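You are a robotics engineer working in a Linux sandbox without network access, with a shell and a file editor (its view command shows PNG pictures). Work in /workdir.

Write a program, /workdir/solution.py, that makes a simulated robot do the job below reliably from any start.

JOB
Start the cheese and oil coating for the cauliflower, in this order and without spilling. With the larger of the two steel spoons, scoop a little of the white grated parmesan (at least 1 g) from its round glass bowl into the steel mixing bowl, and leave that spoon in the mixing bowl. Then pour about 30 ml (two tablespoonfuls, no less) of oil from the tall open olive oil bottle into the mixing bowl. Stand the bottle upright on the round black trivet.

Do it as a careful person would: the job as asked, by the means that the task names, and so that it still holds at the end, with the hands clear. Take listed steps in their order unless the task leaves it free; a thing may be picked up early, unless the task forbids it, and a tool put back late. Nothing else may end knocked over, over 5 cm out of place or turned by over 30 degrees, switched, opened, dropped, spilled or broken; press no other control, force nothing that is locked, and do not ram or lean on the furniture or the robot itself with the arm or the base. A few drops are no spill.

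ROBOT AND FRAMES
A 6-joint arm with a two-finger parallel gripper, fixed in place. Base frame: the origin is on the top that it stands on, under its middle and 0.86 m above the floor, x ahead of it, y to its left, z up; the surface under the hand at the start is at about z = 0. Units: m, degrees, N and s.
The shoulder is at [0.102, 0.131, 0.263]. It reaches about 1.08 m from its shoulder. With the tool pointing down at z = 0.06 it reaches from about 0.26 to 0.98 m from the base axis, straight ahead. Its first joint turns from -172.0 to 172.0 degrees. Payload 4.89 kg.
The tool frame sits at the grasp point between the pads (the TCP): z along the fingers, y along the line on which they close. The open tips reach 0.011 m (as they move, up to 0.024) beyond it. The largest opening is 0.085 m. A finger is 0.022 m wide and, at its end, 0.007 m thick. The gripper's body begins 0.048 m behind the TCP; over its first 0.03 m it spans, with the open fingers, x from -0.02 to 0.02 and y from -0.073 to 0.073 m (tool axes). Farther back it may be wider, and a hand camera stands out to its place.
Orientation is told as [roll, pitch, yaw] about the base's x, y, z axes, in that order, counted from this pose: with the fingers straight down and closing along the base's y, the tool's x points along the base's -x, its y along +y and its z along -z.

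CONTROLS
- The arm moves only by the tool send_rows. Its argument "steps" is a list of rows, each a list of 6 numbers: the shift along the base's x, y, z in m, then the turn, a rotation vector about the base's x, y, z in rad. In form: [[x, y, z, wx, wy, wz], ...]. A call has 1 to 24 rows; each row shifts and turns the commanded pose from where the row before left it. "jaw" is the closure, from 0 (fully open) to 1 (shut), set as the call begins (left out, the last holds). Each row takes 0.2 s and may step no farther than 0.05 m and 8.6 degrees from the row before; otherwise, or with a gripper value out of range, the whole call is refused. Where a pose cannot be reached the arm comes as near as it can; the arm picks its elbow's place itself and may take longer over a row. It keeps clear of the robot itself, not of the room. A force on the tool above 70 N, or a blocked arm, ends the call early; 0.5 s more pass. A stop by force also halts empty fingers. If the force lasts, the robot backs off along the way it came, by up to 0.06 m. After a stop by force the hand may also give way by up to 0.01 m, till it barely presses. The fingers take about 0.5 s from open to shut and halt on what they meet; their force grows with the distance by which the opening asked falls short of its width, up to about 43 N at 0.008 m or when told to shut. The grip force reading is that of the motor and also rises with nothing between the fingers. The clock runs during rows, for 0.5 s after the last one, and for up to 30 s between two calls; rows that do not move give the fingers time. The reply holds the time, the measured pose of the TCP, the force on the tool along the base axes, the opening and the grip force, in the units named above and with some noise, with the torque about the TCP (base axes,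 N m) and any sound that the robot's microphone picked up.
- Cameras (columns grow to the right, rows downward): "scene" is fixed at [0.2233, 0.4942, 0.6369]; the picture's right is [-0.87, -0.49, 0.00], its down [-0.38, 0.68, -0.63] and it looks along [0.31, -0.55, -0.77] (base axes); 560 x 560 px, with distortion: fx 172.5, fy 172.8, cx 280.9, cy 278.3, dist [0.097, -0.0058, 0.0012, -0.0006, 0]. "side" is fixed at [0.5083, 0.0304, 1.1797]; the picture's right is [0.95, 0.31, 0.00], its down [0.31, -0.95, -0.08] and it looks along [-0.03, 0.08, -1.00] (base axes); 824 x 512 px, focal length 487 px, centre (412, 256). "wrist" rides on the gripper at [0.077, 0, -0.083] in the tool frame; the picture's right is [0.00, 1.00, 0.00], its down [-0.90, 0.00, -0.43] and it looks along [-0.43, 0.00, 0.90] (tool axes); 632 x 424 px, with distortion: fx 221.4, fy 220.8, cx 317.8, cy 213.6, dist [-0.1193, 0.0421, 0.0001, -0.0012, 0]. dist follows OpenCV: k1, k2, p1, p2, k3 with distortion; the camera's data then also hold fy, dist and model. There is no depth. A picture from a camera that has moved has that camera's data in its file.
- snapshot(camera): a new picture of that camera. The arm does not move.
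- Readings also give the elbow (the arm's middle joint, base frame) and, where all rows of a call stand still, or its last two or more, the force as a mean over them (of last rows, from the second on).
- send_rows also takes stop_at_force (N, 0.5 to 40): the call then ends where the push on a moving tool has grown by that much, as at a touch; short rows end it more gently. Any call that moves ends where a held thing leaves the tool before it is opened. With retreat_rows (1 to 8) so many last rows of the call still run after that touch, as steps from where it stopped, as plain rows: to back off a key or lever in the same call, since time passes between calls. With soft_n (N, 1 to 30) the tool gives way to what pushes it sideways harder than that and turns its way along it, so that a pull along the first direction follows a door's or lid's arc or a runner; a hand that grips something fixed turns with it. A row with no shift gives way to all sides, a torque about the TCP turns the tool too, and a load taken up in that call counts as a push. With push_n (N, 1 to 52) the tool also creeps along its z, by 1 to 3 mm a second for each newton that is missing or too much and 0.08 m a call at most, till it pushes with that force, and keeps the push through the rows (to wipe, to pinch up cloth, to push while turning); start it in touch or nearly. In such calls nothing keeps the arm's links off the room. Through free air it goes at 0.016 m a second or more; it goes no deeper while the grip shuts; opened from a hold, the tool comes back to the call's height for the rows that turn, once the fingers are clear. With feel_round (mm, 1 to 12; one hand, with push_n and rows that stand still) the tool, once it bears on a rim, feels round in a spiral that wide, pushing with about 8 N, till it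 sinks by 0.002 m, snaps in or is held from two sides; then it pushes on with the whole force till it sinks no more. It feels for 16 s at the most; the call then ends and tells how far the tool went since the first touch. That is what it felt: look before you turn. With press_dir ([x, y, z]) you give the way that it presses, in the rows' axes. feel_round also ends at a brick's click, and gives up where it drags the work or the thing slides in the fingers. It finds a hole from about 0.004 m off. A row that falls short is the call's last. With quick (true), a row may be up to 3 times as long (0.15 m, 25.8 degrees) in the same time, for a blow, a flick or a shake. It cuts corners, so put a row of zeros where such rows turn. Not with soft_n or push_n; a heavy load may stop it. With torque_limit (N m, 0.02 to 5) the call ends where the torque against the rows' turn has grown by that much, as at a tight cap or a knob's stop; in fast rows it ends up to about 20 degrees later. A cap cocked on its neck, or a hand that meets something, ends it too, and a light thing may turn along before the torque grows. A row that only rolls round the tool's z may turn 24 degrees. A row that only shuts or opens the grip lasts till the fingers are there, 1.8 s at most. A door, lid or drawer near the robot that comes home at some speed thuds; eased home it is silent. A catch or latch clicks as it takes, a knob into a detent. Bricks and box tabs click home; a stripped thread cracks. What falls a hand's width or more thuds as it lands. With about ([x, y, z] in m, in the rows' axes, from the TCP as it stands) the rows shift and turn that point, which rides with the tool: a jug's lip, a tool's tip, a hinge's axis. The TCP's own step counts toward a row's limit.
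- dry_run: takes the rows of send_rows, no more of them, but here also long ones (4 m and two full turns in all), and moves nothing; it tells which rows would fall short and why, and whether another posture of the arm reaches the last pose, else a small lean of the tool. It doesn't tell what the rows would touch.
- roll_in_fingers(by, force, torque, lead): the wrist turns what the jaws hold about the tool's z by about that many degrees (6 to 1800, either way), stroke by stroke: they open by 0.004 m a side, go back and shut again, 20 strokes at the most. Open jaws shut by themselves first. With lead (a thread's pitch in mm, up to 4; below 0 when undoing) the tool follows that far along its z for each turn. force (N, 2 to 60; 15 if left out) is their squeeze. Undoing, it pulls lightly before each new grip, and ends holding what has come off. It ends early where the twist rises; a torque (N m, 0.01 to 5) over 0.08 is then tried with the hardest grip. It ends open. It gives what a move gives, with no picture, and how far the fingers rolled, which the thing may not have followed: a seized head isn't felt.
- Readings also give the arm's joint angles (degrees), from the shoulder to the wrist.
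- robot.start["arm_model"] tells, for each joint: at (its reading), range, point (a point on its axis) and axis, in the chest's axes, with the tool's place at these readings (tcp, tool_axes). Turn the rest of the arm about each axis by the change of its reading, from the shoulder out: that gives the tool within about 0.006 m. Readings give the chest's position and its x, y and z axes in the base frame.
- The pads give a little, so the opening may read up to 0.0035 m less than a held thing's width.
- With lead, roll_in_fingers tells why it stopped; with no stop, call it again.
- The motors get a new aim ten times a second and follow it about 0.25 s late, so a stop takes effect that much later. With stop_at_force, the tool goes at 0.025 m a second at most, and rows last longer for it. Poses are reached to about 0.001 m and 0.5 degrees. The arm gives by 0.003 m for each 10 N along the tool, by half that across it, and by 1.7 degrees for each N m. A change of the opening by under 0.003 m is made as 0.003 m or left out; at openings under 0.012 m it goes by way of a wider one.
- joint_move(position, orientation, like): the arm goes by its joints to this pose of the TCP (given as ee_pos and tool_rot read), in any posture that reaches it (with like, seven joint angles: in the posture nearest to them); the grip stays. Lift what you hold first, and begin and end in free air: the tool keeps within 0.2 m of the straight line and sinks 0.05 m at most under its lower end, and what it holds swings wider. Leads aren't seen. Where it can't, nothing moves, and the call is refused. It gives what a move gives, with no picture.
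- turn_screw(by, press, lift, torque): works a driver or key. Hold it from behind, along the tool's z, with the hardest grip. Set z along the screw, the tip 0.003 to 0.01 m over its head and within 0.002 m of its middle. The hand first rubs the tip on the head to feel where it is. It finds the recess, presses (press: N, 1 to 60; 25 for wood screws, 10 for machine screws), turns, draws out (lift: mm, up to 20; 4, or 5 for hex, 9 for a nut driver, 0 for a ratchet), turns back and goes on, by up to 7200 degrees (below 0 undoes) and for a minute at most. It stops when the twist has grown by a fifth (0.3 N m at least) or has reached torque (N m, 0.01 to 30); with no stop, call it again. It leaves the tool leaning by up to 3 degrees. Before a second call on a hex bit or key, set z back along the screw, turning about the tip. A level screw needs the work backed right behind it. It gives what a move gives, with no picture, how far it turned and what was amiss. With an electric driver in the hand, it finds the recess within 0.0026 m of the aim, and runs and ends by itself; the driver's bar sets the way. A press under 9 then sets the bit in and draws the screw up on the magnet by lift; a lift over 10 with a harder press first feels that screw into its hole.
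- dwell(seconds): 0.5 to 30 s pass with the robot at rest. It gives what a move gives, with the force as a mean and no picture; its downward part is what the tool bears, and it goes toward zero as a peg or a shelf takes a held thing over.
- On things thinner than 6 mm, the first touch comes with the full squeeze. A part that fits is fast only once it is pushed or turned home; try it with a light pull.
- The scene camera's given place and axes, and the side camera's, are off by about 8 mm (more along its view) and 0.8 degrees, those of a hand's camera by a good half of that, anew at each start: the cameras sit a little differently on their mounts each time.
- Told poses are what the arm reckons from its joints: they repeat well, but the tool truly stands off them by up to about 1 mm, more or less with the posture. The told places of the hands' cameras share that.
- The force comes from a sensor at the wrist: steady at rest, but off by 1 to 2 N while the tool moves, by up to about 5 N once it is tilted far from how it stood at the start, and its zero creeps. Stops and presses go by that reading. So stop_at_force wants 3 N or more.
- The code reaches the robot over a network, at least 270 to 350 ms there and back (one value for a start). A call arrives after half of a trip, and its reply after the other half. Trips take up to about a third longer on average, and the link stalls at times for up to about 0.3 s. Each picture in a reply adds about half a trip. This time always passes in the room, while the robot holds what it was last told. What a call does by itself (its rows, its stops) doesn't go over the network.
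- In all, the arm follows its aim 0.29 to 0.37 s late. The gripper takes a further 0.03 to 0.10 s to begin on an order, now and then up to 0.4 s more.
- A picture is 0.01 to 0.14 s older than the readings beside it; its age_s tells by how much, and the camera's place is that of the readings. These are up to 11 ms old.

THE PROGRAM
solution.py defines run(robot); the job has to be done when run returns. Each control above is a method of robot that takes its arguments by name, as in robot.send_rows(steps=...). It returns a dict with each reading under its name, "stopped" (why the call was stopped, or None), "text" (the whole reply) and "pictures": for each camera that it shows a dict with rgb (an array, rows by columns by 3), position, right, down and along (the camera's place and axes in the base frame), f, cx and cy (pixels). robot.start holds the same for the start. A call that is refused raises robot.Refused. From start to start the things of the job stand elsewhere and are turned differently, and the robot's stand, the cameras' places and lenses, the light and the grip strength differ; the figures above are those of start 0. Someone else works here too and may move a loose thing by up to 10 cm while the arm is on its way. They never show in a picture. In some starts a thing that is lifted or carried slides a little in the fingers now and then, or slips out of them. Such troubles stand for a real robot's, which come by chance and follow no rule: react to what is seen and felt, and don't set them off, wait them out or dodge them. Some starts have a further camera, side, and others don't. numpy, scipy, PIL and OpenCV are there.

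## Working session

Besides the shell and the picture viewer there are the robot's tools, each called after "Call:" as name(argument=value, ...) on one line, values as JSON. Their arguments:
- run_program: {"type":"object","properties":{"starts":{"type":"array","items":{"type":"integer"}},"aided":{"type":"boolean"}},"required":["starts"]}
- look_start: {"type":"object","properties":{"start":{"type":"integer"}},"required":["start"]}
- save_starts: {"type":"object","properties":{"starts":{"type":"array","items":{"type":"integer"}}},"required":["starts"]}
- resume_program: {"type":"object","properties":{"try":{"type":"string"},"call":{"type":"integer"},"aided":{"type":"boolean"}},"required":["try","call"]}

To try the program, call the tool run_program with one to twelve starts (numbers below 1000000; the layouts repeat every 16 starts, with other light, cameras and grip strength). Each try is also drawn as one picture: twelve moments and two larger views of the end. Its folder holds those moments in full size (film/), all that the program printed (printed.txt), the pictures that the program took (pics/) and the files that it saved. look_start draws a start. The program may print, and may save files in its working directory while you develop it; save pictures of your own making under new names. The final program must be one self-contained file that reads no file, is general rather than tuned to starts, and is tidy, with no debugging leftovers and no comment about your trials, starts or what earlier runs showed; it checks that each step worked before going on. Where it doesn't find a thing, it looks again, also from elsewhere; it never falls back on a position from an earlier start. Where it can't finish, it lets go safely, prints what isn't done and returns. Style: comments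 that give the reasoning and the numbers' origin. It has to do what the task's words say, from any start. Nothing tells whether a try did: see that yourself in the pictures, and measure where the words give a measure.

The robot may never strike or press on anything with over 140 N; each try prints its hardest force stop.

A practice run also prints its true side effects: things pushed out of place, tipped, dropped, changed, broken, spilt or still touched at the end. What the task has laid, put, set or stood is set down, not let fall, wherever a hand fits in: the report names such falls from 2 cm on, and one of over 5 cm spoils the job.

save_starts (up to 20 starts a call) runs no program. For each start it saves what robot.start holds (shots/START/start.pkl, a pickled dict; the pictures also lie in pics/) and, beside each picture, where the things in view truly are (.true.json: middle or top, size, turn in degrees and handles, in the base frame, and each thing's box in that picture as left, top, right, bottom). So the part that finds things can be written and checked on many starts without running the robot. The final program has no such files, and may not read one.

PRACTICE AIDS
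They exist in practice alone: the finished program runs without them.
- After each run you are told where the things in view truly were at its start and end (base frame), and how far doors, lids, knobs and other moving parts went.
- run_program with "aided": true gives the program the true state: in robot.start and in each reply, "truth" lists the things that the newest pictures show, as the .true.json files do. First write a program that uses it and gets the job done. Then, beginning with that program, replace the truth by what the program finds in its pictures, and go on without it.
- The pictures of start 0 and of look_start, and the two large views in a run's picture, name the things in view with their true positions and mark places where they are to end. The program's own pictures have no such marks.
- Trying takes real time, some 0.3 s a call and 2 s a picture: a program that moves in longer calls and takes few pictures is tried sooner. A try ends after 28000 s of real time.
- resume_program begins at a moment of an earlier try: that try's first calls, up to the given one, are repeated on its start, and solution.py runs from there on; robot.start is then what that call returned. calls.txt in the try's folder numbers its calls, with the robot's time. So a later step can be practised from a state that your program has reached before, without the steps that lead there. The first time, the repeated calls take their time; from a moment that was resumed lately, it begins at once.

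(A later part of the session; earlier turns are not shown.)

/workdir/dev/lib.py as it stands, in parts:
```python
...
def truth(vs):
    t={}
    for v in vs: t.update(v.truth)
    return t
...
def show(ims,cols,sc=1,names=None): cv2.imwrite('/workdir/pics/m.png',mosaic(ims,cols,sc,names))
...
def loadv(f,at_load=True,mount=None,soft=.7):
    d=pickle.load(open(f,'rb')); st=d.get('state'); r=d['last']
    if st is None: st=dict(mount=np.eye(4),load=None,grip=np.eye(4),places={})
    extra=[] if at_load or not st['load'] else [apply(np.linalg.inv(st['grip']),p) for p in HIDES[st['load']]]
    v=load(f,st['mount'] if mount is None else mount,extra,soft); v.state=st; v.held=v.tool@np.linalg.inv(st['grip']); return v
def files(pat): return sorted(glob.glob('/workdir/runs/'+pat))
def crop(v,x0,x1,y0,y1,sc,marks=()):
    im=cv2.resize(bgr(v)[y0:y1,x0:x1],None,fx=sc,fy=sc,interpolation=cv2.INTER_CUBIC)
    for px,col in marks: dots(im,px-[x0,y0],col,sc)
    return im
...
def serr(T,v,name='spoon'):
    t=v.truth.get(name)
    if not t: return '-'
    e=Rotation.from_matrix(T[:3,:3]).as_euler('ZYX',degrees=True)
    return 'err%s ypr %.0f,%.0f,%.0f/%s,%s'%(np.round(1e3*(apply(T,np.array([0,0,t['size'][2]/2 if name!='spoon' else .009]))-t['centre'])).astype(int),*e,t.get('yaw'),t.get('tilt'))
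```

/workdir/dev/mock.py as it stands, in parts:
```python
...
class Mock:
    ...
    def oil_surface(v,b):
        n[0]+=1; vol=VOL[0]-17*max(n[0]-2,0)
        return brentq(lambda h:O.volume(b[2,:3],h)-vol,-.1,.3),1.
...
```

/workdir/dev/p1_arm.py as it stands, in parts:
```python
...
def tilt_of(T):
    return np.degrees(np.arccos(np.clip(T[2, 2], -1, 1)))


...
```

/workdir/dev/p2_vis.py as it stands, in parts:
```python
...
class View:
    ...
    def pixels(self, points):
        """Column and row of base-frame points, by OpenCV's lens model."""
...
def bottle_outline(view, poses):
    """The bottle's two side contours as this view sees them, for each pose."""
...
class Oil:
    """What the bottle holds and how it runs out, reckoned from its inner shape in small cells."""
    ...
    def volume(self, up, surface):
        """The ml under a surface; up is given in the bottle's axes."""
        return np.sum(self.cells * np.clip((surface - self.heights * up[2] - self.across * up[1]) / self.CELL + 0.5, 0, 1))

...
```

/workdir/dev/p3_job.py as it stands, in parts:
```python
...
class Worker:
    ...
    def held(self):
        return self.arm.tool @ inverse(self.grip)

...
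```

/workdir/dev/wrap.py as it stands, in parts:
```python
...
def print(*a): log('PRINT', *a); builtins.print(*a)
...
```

View /workdir/pics/m.png

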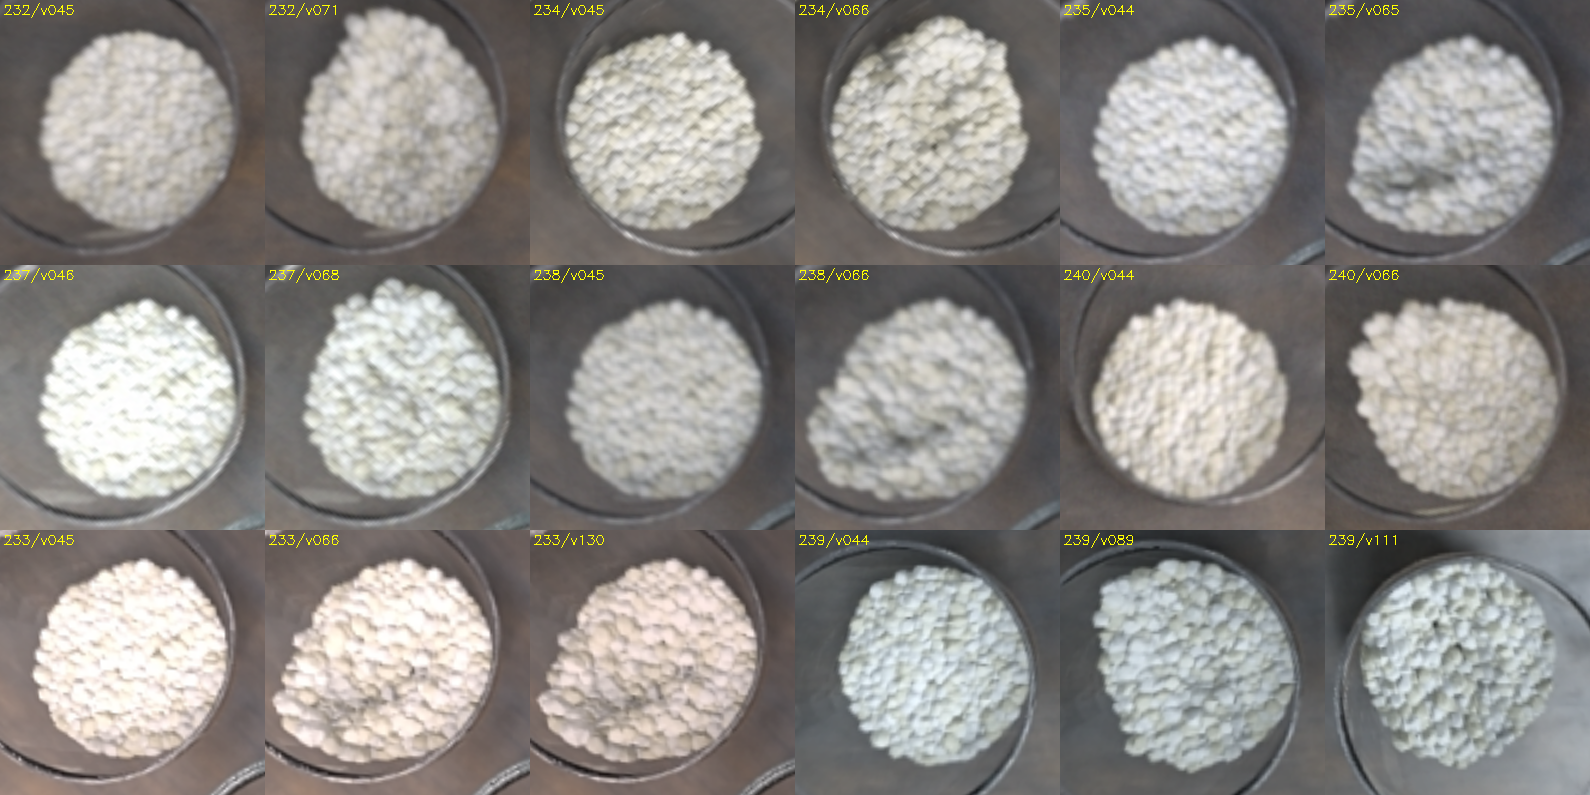

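```bash
cd /workdir/dev
for s in 241 242 243; do grep -E "onset|VOLUME|PORTION" ../runs/018_start$s/log.txt | tr -s ' ' | tr '\n' ';' | cut -c1-700; echo; done; cat > t38.py <<'E'
from lib import *
for s in (241,242,243):
    F=files('018_start%d/v*series*.pkl'%s); ims=[];N=[]; out=[]
    for f in F:
        v=loadv(f); t=tilt_of(v.held)
        if t>60:
            su,sc=oil_surface(v,v.held); out.append('%.0f:%.0f(%.1f)'%(t,Oil().volume(v.held[2,:3],su),sc))
        ims.append(crop(v,170,470,40,330,.75)); N.append('%d'%t)
    print(s,' '.join(out))
    if s==243: show(ims[-23:],8,1,N[-23:])
E
python3 t38.py
```

```text
 VOLUME 366.8 tilt 72.24 grip [ -0.2 -0.1 120.7];onset 85.98460040792415; VOLUME 369.0 tilt 83.16 grip [ -0.1 0. 119.9]; VOLUME 339.3 tilt 83.27 grip [ -0. 0. 120.1]; PORTION measured 29.8 expected 19.7 poured 29.8 clinging 33.0; VOLUME 335.6 tilt 83.01 grip [ -0.3 0. 120. ]; PORTION measured 3.7 expected 5.0 poured 33.4 clinging 40.5;

 VOLUME 351.0 tilt 71.80 grip [ -0.3 0.9 122.6];onset 86.42703396854283; VOLUME 348.9 tilt 83.37 grip [ -0.4 0.9 122.4]; VOLUME 328.6 tilt 83.56 grip [ -0. 0.9 122.4]; PORTION measured 20.2 expected 19.7 poured 20.2 clinging 44.3; VOLUME 312.8 tilt 83.60 grip [ -0.1 0.9 122.6]; PORTION measured 15.8 expected 14.6 poured 36.1 clinging 42.2;

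 VOLUME 357.9 tilt 72.07 grip [ -0.2 1.9 120.7];onset 86.23575826168654; VOLUME 358.5 tilt 83.29 grip [ -1.1 1.7 121. ]; VOLUME 328.9 tilt 83.32 grip [ -1.6 1.7 120.8]; PORTION measured 29.6 expected 19.7 poured 29.6 clinging 33.1; VOLUME 320.6 tilt 83.29 grip [ -1.7 1.7 120.9]; PORTION measured 8.3 expected 5.0 poured 37.9 clinging 17.8;

241 62:498(0.3) 72:364(0.6) 80:363(0.8) 81:363(0.8) 82:362(0.8) 83:369(0.9) 82:333(0.7) 81:328(0.7) 80:325(0.8) 72:331(0.4) 72:333(0.4) 72:333(0.4) 62:489(0.3) 62:489(0.3) 62:485(0.3) 72:333(0.3)
242 62:471(0.4) 72:338(0.6) 80:341(0.9) 81:345(0.9) 82:345(0.9) 83:350(0.9) 82:310(0.9) 82:312(1.0) 80:312(1.0) 72:317(0.3) 72:319(0.3) 72:318(0.3) 62:465(0.2) 62:473(0.2) 62:553(0.3) 72:304(0.2)
243 62:484(0.2) 72:362(0.7) 80:352(0.9) 81:358(0.9) 82:358(0.9) 83:361(0.8) 82:321(0.9) 82:321(0.8) 81:319(0.8) 72:325(0.4) 72:321(0.3) 72:321(0.4) 62:481(0.2) 62:483(0.2) 62:484(0.2) 72:299(0.2)
```

View /workdir/pics/m.png

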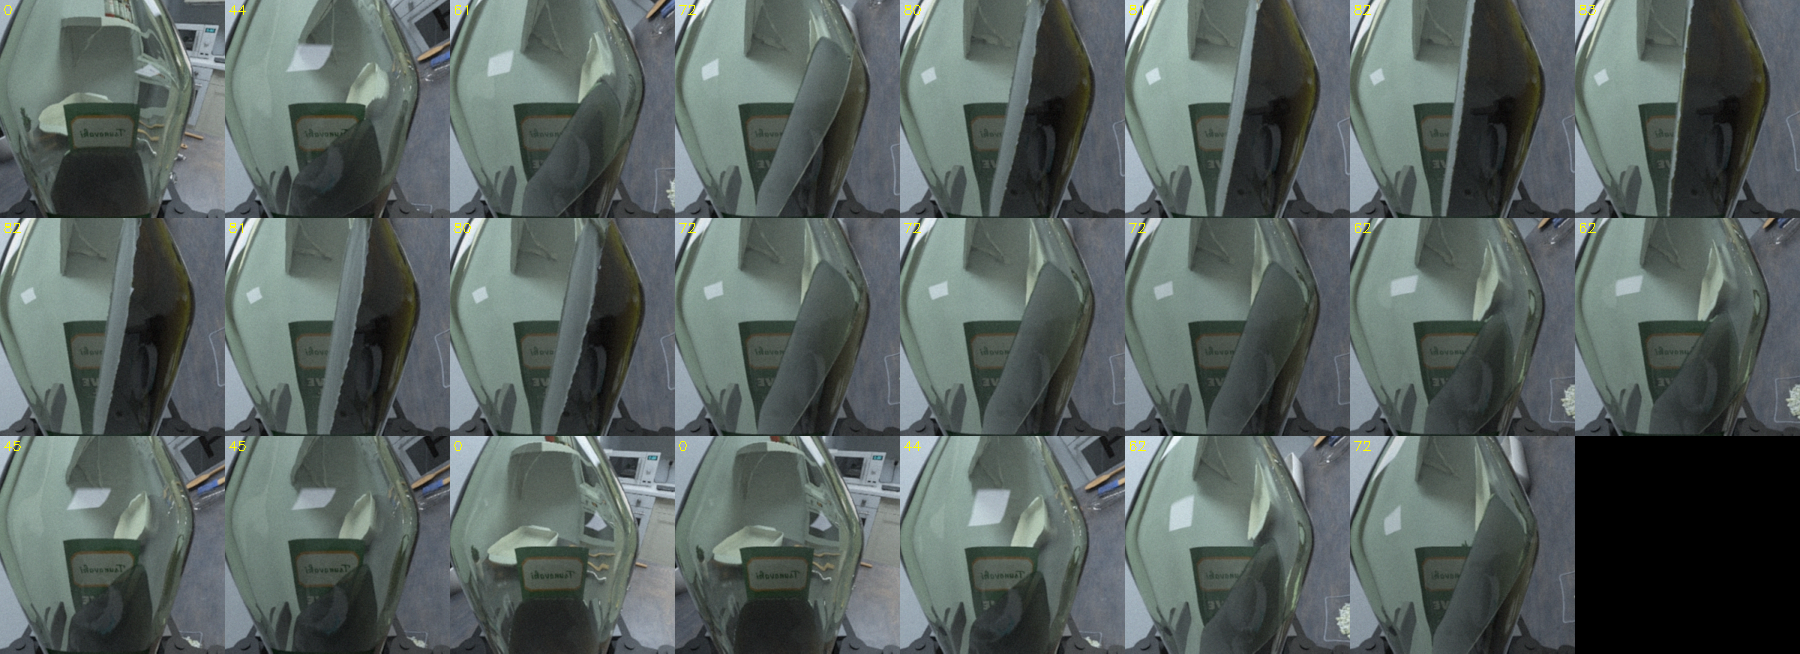

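```bash
cd /workdir/dev; cat > t39.py <<'E'
from lib import *
ims=[];N=[]
for s in (243,241):
    F=files('018_start%d/v*series*.pkl'%s)[-23:]
    for i in (0,19,3,22):
        v=loadv(F[i]); b=v.held; marks=[(v.pixels(bottle_outline(v,b[None])[0,:,0][None]),(0,0,255))]
        t=v.truth.get('olive oil bottle'); print(s,i,serr(b,v,'olive oil bottle'),{k:t[k] for k in t if k not in('name','size','handles','box')})
        ims.append(crop(v,170,470,100,380,1.55,marks)); N.append('%d %d'%(s,i))
show(ims,4,1,N)
E
python3 t39.py; grep -E "PRINT|bottle .*tilt" ../runs/018_start243/log.txt | head -5; grep -E "held_bottle" ../runs/018_start243/log.txt | cut -c1-120 | head -20
```

```text
243 0 err[ 0 -1  0] ypr 30,-0,-0/120.0,0 {'centre': [0.918, 0.215, 0.28], 'yaw': 120.0, 'tilt': 0, 'foot_top_z': [0.136, 0.424]}
243 19 err[ 1 -1  5] ypr 30,-0,0/117.0,2 {'centre': [0.917, 0.214, 0.274], 'yaw': 117.0, 'tilt': 2, 'foot_top_z': [0.129, 0.419]}
243 3 err[-1  1 -2] ypr 30,-0,72/120.0,72 {'centre': [0.846, 0.339, 0.182], 'yaw': 120.0, 'tilt': 72, 'foot_top_z': [0.109, 0.256]}
243 22 err[ 2 -4  0] ypr 30,-0,72/112.0,72 {'centre': [0.843, 0.344, 0.18], 'yaw': 112.0, 'tilt': 72, 'foot_top_z': [0.104, 0.255]}
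241 0 err[0 0 0] ypr -27,-0,0/-121.0,2 {'centre': [0.533, -0.331, 0.279], 'yaw': -121.0, 'tilt': 2, 'foot_top_z': [0.133, 0.424]}
241 19 err[ 0 -1  0] ypr -27,-0,-0/-122.0,2 {'centre': [0.533, -0.33, 0.278], 'yaw': -122.0, 'tilt': 2, 'foot_top_z': [0.133, 0.424]}
241 3 err[0 0 1] ypr -27,-0,72/-131.0,72 {'centre': [0.599, -0.201, 0.178], 'yaw': -131.0, 'tilt': 72, 'foot_top_z': [0.102, 0.254]}
241 22 err[0 0 1] ypr -27,-0,72/-132.0,72 {'centre': [0.599, -0.201, 0.179], 'yaw': -132.0, 'tilt': 72, 'foot_top_z': [0.103, 0.255]}
PRINT Trying again: the bottle has slid in the fingers
PRINT Trying again: the bottle has slid in the fingers
PRINT measured 37.9
PRINT Stopped: done. Not done: cheese into the bowl, spoon left in the bowl, oil into the bowl, bottle on the trivet.
    held_bottle 0.47 [ 1.062  0.03  -0.002] err=[-1  0 -2] yaw 29/115.0 pitch,roll -0,0/0 cpu 0.9
    held_bottle 0.49 [ 1.059  0.028 -0.002] err=[ 0 -1 -3] yaw 29/115.0 pitch,roll 1,0/0 cpu 0.9
    held_bottle 0.46 [ 1.062  0.027 -0.003] err=[ 1 -1 -3] yaw 28/112.0 pitch,roll 2,-0/0 cpu 0.9
    held_bottle 0.47 [ 1.06   0.027 -0.003] err=[ 1 -1 -3] yaw 25/112.0 pitch,roll 2,-0/0 cpu 0.9
    held_bottle 0.45 [1.068 0.034 0.018] err=[ 0 -1 -1] yaw 25/112.0 pitch,roll -0,0/0 cpu 0.9
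    held_bottle 0.47 [1.041 0.021 0.109] err=[ 1 -1 -1] yaw 22/112.0 pitch,roll 0,0/0 cpu 0.9
    held_bottle 0.54 [0.778 0.459 0.136] err=[-1  1 -1] yaw 30/120.0 pitch,roll -2,72/72 cpu 0.9
    held_bottle 0.55 [0.773 0.471 0.136] err=[-1  1 -1] yaw 29/108.0 pitch,roll -1,83/83 cpu 0.9
```

View /workdir/pics/m.png

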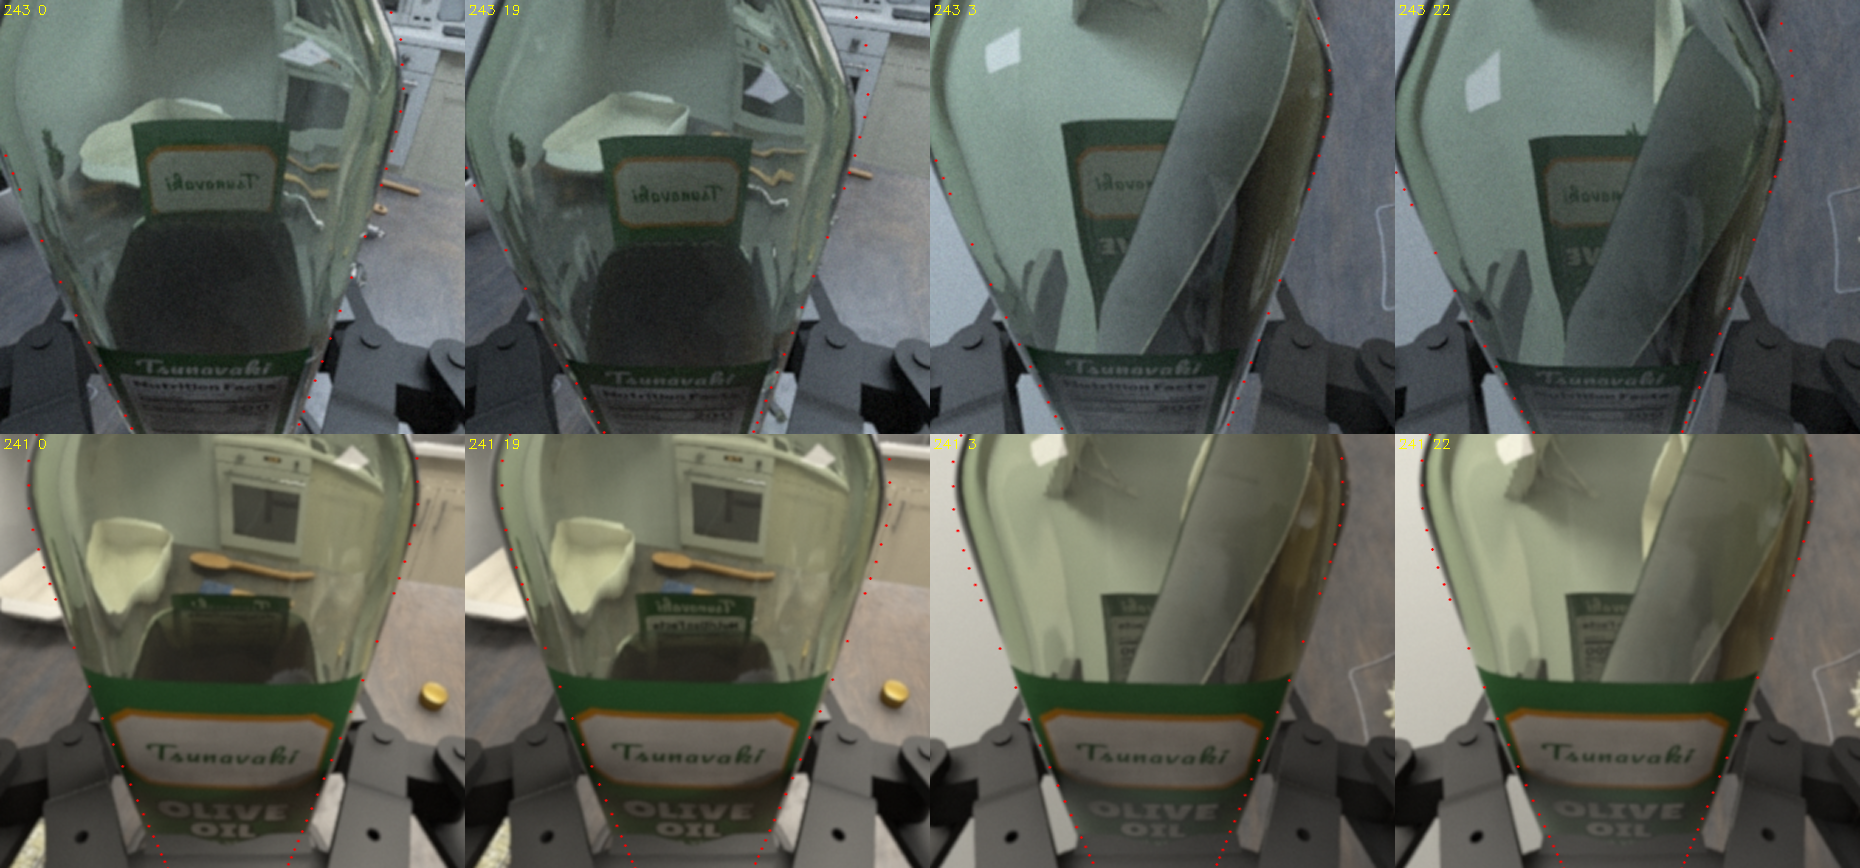

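```bash
cd /workdir/dev; ls; wc -l p1_arm.py p2_vis.py p3_job.py wrap.py mock.py
```

```text
base0.py
e1.py
e10.py
e2.py
e3.py
e4.py
e5.py
e6.py
e7.py
e8.py
e9.py
ed.py
layouts.pkl
lg.sh
lib.py
mk.sh
mock.py
mocks.sh
mos.py
mv.py
p1_arm.py
p1_arm_v1.py
p2_old.py
p2_vis.py
p2_vis_v1.py
p2_vis_v2.py
p2_vis_v3.py
p3_job.py
p3_job_v1.py
p3_job_v2.py
t1.py
t10.py
t11.py
t12.py
t13.py
t14.py
t15.py
t16.py
t17.py
t18.py
t19.py
t2.py
t20.py
t21.py
t22.py
t23.py
t24.py
t25.py
t26.py
t27.py
t28.py
t29.py
t3.py
t30.py
t31.py
t32.py
t33.py
t34.py
t35.py
t36.py
t37.py
t38.py
t39.py
t4.py
t5.py
t6.py
t7.py
t8.py
t9.py
vis0.py
wrap.py
x1.py
x2.py
x3.py
x_drop.py
  270 p1_arm.py
  640 p2_vis.py
  722 p3_job.py
   84 wrap.py
   89 mock.py
 1805 total
```

```bash
cd /workdir/dev; cat p1_arm.py
```

```text
from contextlib import suppress
from copy import copy
from itertools import combinations, product

import cv2
import numpy as np
from scipy.ndimage import gaussian_filter1d
from scipy.optimize import least_squares
from scipy.spatial.transform import Rotation


class Trouble(Exception):
    """A step did not work out; the message says what was seen or felt."""


class Mishap(Trouble):
    """A thing slipped or is not where it was: worth another look and another attempt."""


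class NoRoom(Trouble):
    """A move was not begun, because the arm has no clear way for it."""


# ---------------------------------------------------------------- geometry

X, Y, UP = np.eye(3)
TOOL_AT_ZERO = np.diag([-1.0, 1.0, -1.0])     # the tool's axes where tool_rot reads 0, 0, 0


def sin(degrees):
    return np.sin(np.radians(degrees))


def cos(degrees):
    return np.cos(np.radians(degrees))


def wrap(degrees, period=360.0):
    return (degrees + period / 2) % period - period / 2


def heading(azimuth):
    return np.stack([cos(azimuth), sin(azimuth), np.zeros(np.shape(azimuth))], -1)


def azimuth_of(vector):
    return np.degrees(np.arctan2(vector[1], vector[0]))


def flat(point):
    return np.array([point[0], point[1], 0.0])


def tilt_of(T):
    return np.degrees(np.arccos(np.clip(T[2, 2], -1, 1)))


def turn(axis, degrees):
    return Rotation.from_rotvec(np.radians(degrees) * np.asarray(axis, float)).as_matrix()


def pose(position, axes):
    T = np.eye(4)
    T[:3, :3], T[:3, 3] = axes, position
    return T


def shifted(T, by):
    return pose(T[:3, 3] + by, T[:3, :3])


def apply(T, points):
    return points @ T[:3, :3].T + T[:3, 3]


def step_between(A, B):
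    """Shift (m) and rotation vector (rad) that lead from pose A to pose B, in base axes."""
    return B[:3, 3] - A[:3, 3], Rotation.from_matrix(B[:3, :3] @ A[:3, :3].T).as_rotvec()


def apart(A, B):
    """Distance (m) and angle (degrees) between two poses."""
    shift, spin = step_between(A, B)
    return np.linalg.norm(shift), np.degrees(np.linalg.norm(spin))


def blend(A, B, share):
    shift, spin = step_between(A, B)
    return pose(A[:3, 3] + share * shift, Rotation.from_rotvec(share * spin).as_matrix() @ A[:3, :3])


def line(A, B, count=6):
    return [blend(A, B, share) for share in np.linspace(0, 1, count)]


def fingers_down(azimuth, lean=0.0):
    """Tool axes with the fingers leaning toward the azimuth and the camera on the far side from it."""
    return turn(UP, azimuth) @ turn(Y, -lean) @ TOOL_AT_ZERO


def fingers_level(azimuth, dip=0.0):
    """Tool axes with the fingers along the azimuth and dipped, closing sideways, the camera on top."""
    return turn(UP, azimuth) @ turn(Y, dip) @ np.column_stack([UP, -Y, X])


# ---------------------------------------------------------------- the arm

# Link lengths and joint ranges as arm_model gives them (its third joint is a dummy).
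SHOULDER = np.array([0.06, 0.0, 0.263])
UPPER_ARM, FOREARM, WRIST_SIDE, WRIST_DROP, HAND = 0.425, 0.392, 0.134, 0.100, 0.242
JOINT_RANGE = np.array([[-170, 170], [-95, 112], [2, 164], [-66, 273], [-170, 170], [-175, 175]])
# The wrist has two postures. With level fingers the usual one hangs the forearm's end 0.1 m
# under the tool, in the table; the flipped one carries it 0.1 m above.
USUAL, FLIPPED = 1, -1
CAMERA = np.array([0.077, 0.0, -0.083])       # tool frame, from the robot's description
CAMERA_LEAN = 25.5                            # degrees from the tool's z toward the fingers
FULL_OPENING = 0.085
EMPTY = 0.003                                 # the spoon's neck, 4 mm wide, is the thinnest that is held
TIP_REACH = 0.024                             # nearly shut finger tips beyond the TCP
CLUTTER = 0.05                                # dishes and utensils on the table are lower than this


def joints_for(T, posture):
    """The six joint angles for a tool pose, or None where it is out of reach or near a limit."""
    z = T[:3, 2]
    wrist = T[:3, 3] - HAND * z - SHOULDER
    radius = np.hypot(wrist[0], wrist[1])
    if radius < WRIST_SIDE + 0.05:
        return None
    base = azimuth_of(wrist) - np.degrees(np.arcsin(WRIST_SIDE / radius))
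    ahead, left = heading(base), heading(base + 90)
    bend = posture * np.degrees(np.arccos(np.clip(z @ left, -1, 1)))
    if not 20 < abs(bend) < 160:              # a stretched wrist is singular
        return None
    swing = np.degrees(np.arctan2(-posture * z[2], posture * z @ ahead))
    drop = sin(swing) * ahead + cos(swing) * UP
    end = wrist - WRIST_SIDE * left - WRIST_DROP * drop
    stretch = (end @ end - UPPER_ARM ** 2 - FOREARM ** 2) / (2 * UPPER_ARM * FOREARM)
    if abs(stretch) > cos(12):                # so is a stretched elbow
        return None
    elbow = np.degrees(np.arccos(stretch))
    lift = np.degrees(np.arctan2(end @ ahead, end[2])
                      - np.arctan2(FOREARM * sin(elbow), UPPER_ARM + FOREARM * cos(elbow)))
    middle = JOINT_RANGE[3].mean()
    q = np.array([wrap(base), lift, elbow, middle + wrap(lift + elbow + 90 - swing - middle), bend,
                  np.degrees(np.arctan2(T[:3, 0] @ np.cross(drop, z), -T[:3, 0] @ drop))])
    return q if np.all(q > JOINT_RANGE[:, 0] + 4) and np.all(q < JOINT_RANGE[:, 1] - 4) else None


def links(q):
    """The tool's pose for six joint angles, and balls (x, y, z, radius) that wrap forearm and wrist."""
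    ahead, left = heading(q[0]), heading(q[0] + 90)
    elbow = SHOULDER + UPPER_ARM * (sin(q[1]) * ahead + cos(q[1]) * UP)
    end = elbow + FOREARM * (sin(q[1] + q[2]) * ahead + cos(q[1] + q[2]) * UP)
    swing = q[1] + q[2] - q[3] + 90
    drop = sin(swing) * ahead + cos(swing) * UP
    z = sin(q[4]) * (cos(swing) * ahead - sin(swing) * UP) + cos(q[4]) * left
    x = -cos(q[5]) * drop + sin(q[5]) * np.cross(drop, z)
    knee = end + WRIST_SIDE * left
    wrist = knee + WRIST_DROP * drop
    # The housings are 0.08 m thick and their caps stand 0.06 m beyond the axes' crossings.
    centres = [end + share * (elbow - end) for share in (0.15, 0.3, 0.5)]
    centres += [end - 0.025 * left, end + 0.06 * left, knee - 0.025 * drop, knee + 0.04 * drop]
    centres += [wrist + along * z for along in (-0.025, 0.03, 0.08, 0.125)]
    return (pose(wrist + HAND * z, np.column_stack([x, np.cross(z, x), z])),
            np.column_stack([centres, np.full(len(centres), 0.05)]))


def swing(A, B, posture):
    """The tool's path when all joints turn evenly; it cannot wind up a joint or cross the base."""
    start, goal = joints_for(A, posture), joints_for(B, posture)
    if start is None or goal is None:
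        return [A, B]
    count = 2 + int(np.abs(goal - start).max() / 5)
    return [A] + [links(q)[0] for q in np.linspace(start, goal, count)[1:-1]] + [B]


def hand_balls(opening):
    """Balls in the tool frame that wrap palm, knuckles, pads and camera."""
    wide = 0.030 + 0.3 * opening              # the knuckles reach 0.073 m when fully open
    fingers = [[0, side * y, z, radius] for side in (-1, 1) for y, z, radius in ((wide, -0.04, 0.022), (opening / 2, 0.005, 0.02))]
    return np.array(fingers + [[0, 0, -0.082, 0.042], [*CAMERA, 0.026], [0.045, 0, -0.105, 0.025]])


def clearance(balls, posts, floor=CLUTTER):
    """Least gap between balls and the floor height or upright cylinders (x, y, radius, height)."""
    gap = np.min(balls[:, 2] - balls[:, 3]) - floor
    for x, y, radius, height in posts:
        aside = np.maximum(np.hypot(balls[:, 0] - x, balls[:, 1] - y) - radius, 0)
        gap = min(gap, np.min(np.hypot(aside, np.maximum(balls[:, 2] - height, 0)) - balls[:, 3]))
    return gap


def carried(T, balls):
    return np.column_stack([apply(T, balls[:, :3]), balls[:, 3]])


class Arm:
    """Keeps the commanded pose and turns paths of tool poses into calls of send_rows."""

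    def __init__(self, robot):
        self.robot, self.holding = robot, False
        self.note(robot.start)
        self.aim = self.tool.copy()

    def note(self, reply):
        self.reply = reply
        axes = Rotation.from_euler('xyz', reply['tool_rot'], degrees=True).as_matrix() @ TOOL_AT_ZERO
        self.tool = pose(reply['ee_pos'], axes)
        self.joints = np.delete(reply['joint angles'], 2)
        self.posture = USUAL if self.joints[4] > 0 else FLIPPED
        self.gap = reply['finger_gap']
        return reply

    def rows(self, poses):
        return [np.concatenate(step_between(A, B)).tolist() for A, B in zip([self.aim] + poses, poses)]

    def reaches(self, path):
        """Whether the path keeps clear of the robot's own mast and shoulder, by a dry run of up to 24 rows."""
        picks = np.unique(np.linspace(0, len(path) - 1, 24).round().astype(int))
        return 'would fall short' not in self.robot.dry_run(steps=self.rows([path[i] for i in picks]))

    def send(self, poses, **options):
        """One call with a row for each pose. Tells whether it ran through and the tool arrived."""
        stopped = self.note(self.robot.send_rows(steps=self.rows(poses), **options))['stopped']
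        distance, angle = apart(self.tool, poses[-1])
        arrived = not stopped and distance < 0.008 and angle < 3
        self.aim = (poses[-1] if arrived else self.tool).copy()
        if self.holding and (self.gap < EMPTY or 'left the tool' in (stopped or '')):
            raise Mishap('the held thing slipped out of the fingers')
        return arrived

    def follow(self, path, speed=0.2, spin=38.0, **options):
        """Pass through the poses at up to speed (m/s) and spin (degrees/s).

        The arm rests between calls, so each call eases in and out by itself.
        """
        path = [self.aim] + list(path)
        spans = np.array([apart(A, B) for A, B in zip(path, path[1:])]) / [speed, spin]
        clock = np.concatenate([[0], np.cumsum(spans.max(1) + 1e-6)])
        calls = int(np.ceil(clock[-1] / 4.2))             # 24 rows of 0.2 s, less the easing
        for call in range(calls):
            count = int(np.ceil(clock[-1] / calls / 0.2)) + 2
            pace = np.minimum(np.minimum(np.arange(count), np.arange(count)[::-1]) + 1, 3)
            times = (call + np.cumsum(pace) / pace.sum()) * clock[-1] / calls
            places = np.interp(times, clock, np.arange(len(path)))
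            starts = np.minimum(places.astype(int), len(path) - 2)
            if not self.send([blend(path[i], path[i + 1], at - i) for i, at in zip(starts, places)], **options):
                return False
        return True

    def go(self, path, speed=0.2, spin=38.0, **options):
        if not self.follow(path, speed, spin, **options):
            raise Trouble(f"the arm did not arrive ({self.reply['stopped'] or 'it fell short'})")

    def grip(self, opening):
        """Set the fingers; an opening of 0 squeezes with all their force."""
        self.send([self.aim] * 2, jaw=float(np.clip(1 - opening / FULL_OPENING, 0, 1)))

    def change_posture(self, T, posture):
        angles = np.degrees(Rotation.from_matrix(T[:3, :3] @ TOOL_AT_ZERO.T).as_euler('xyz'))
        self.note(self.robot.joint_move(position=T[:3, 3].tolist(), orientation=angles.tolist(),
                                        like=np.insert(joints_for(T, posture), 2, 0).tolist()))
        arrived = apart(self.tool, T)[0] < 0.008 and self.posture == posture
        self.aim = (T if arrived else self.tool).copy()
        if not arrived:
            raise Trouble('the wrist did not turn over')

    def rest(self, seconds):
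        self.send([self.aim] * round(seconds / 0.2))
```

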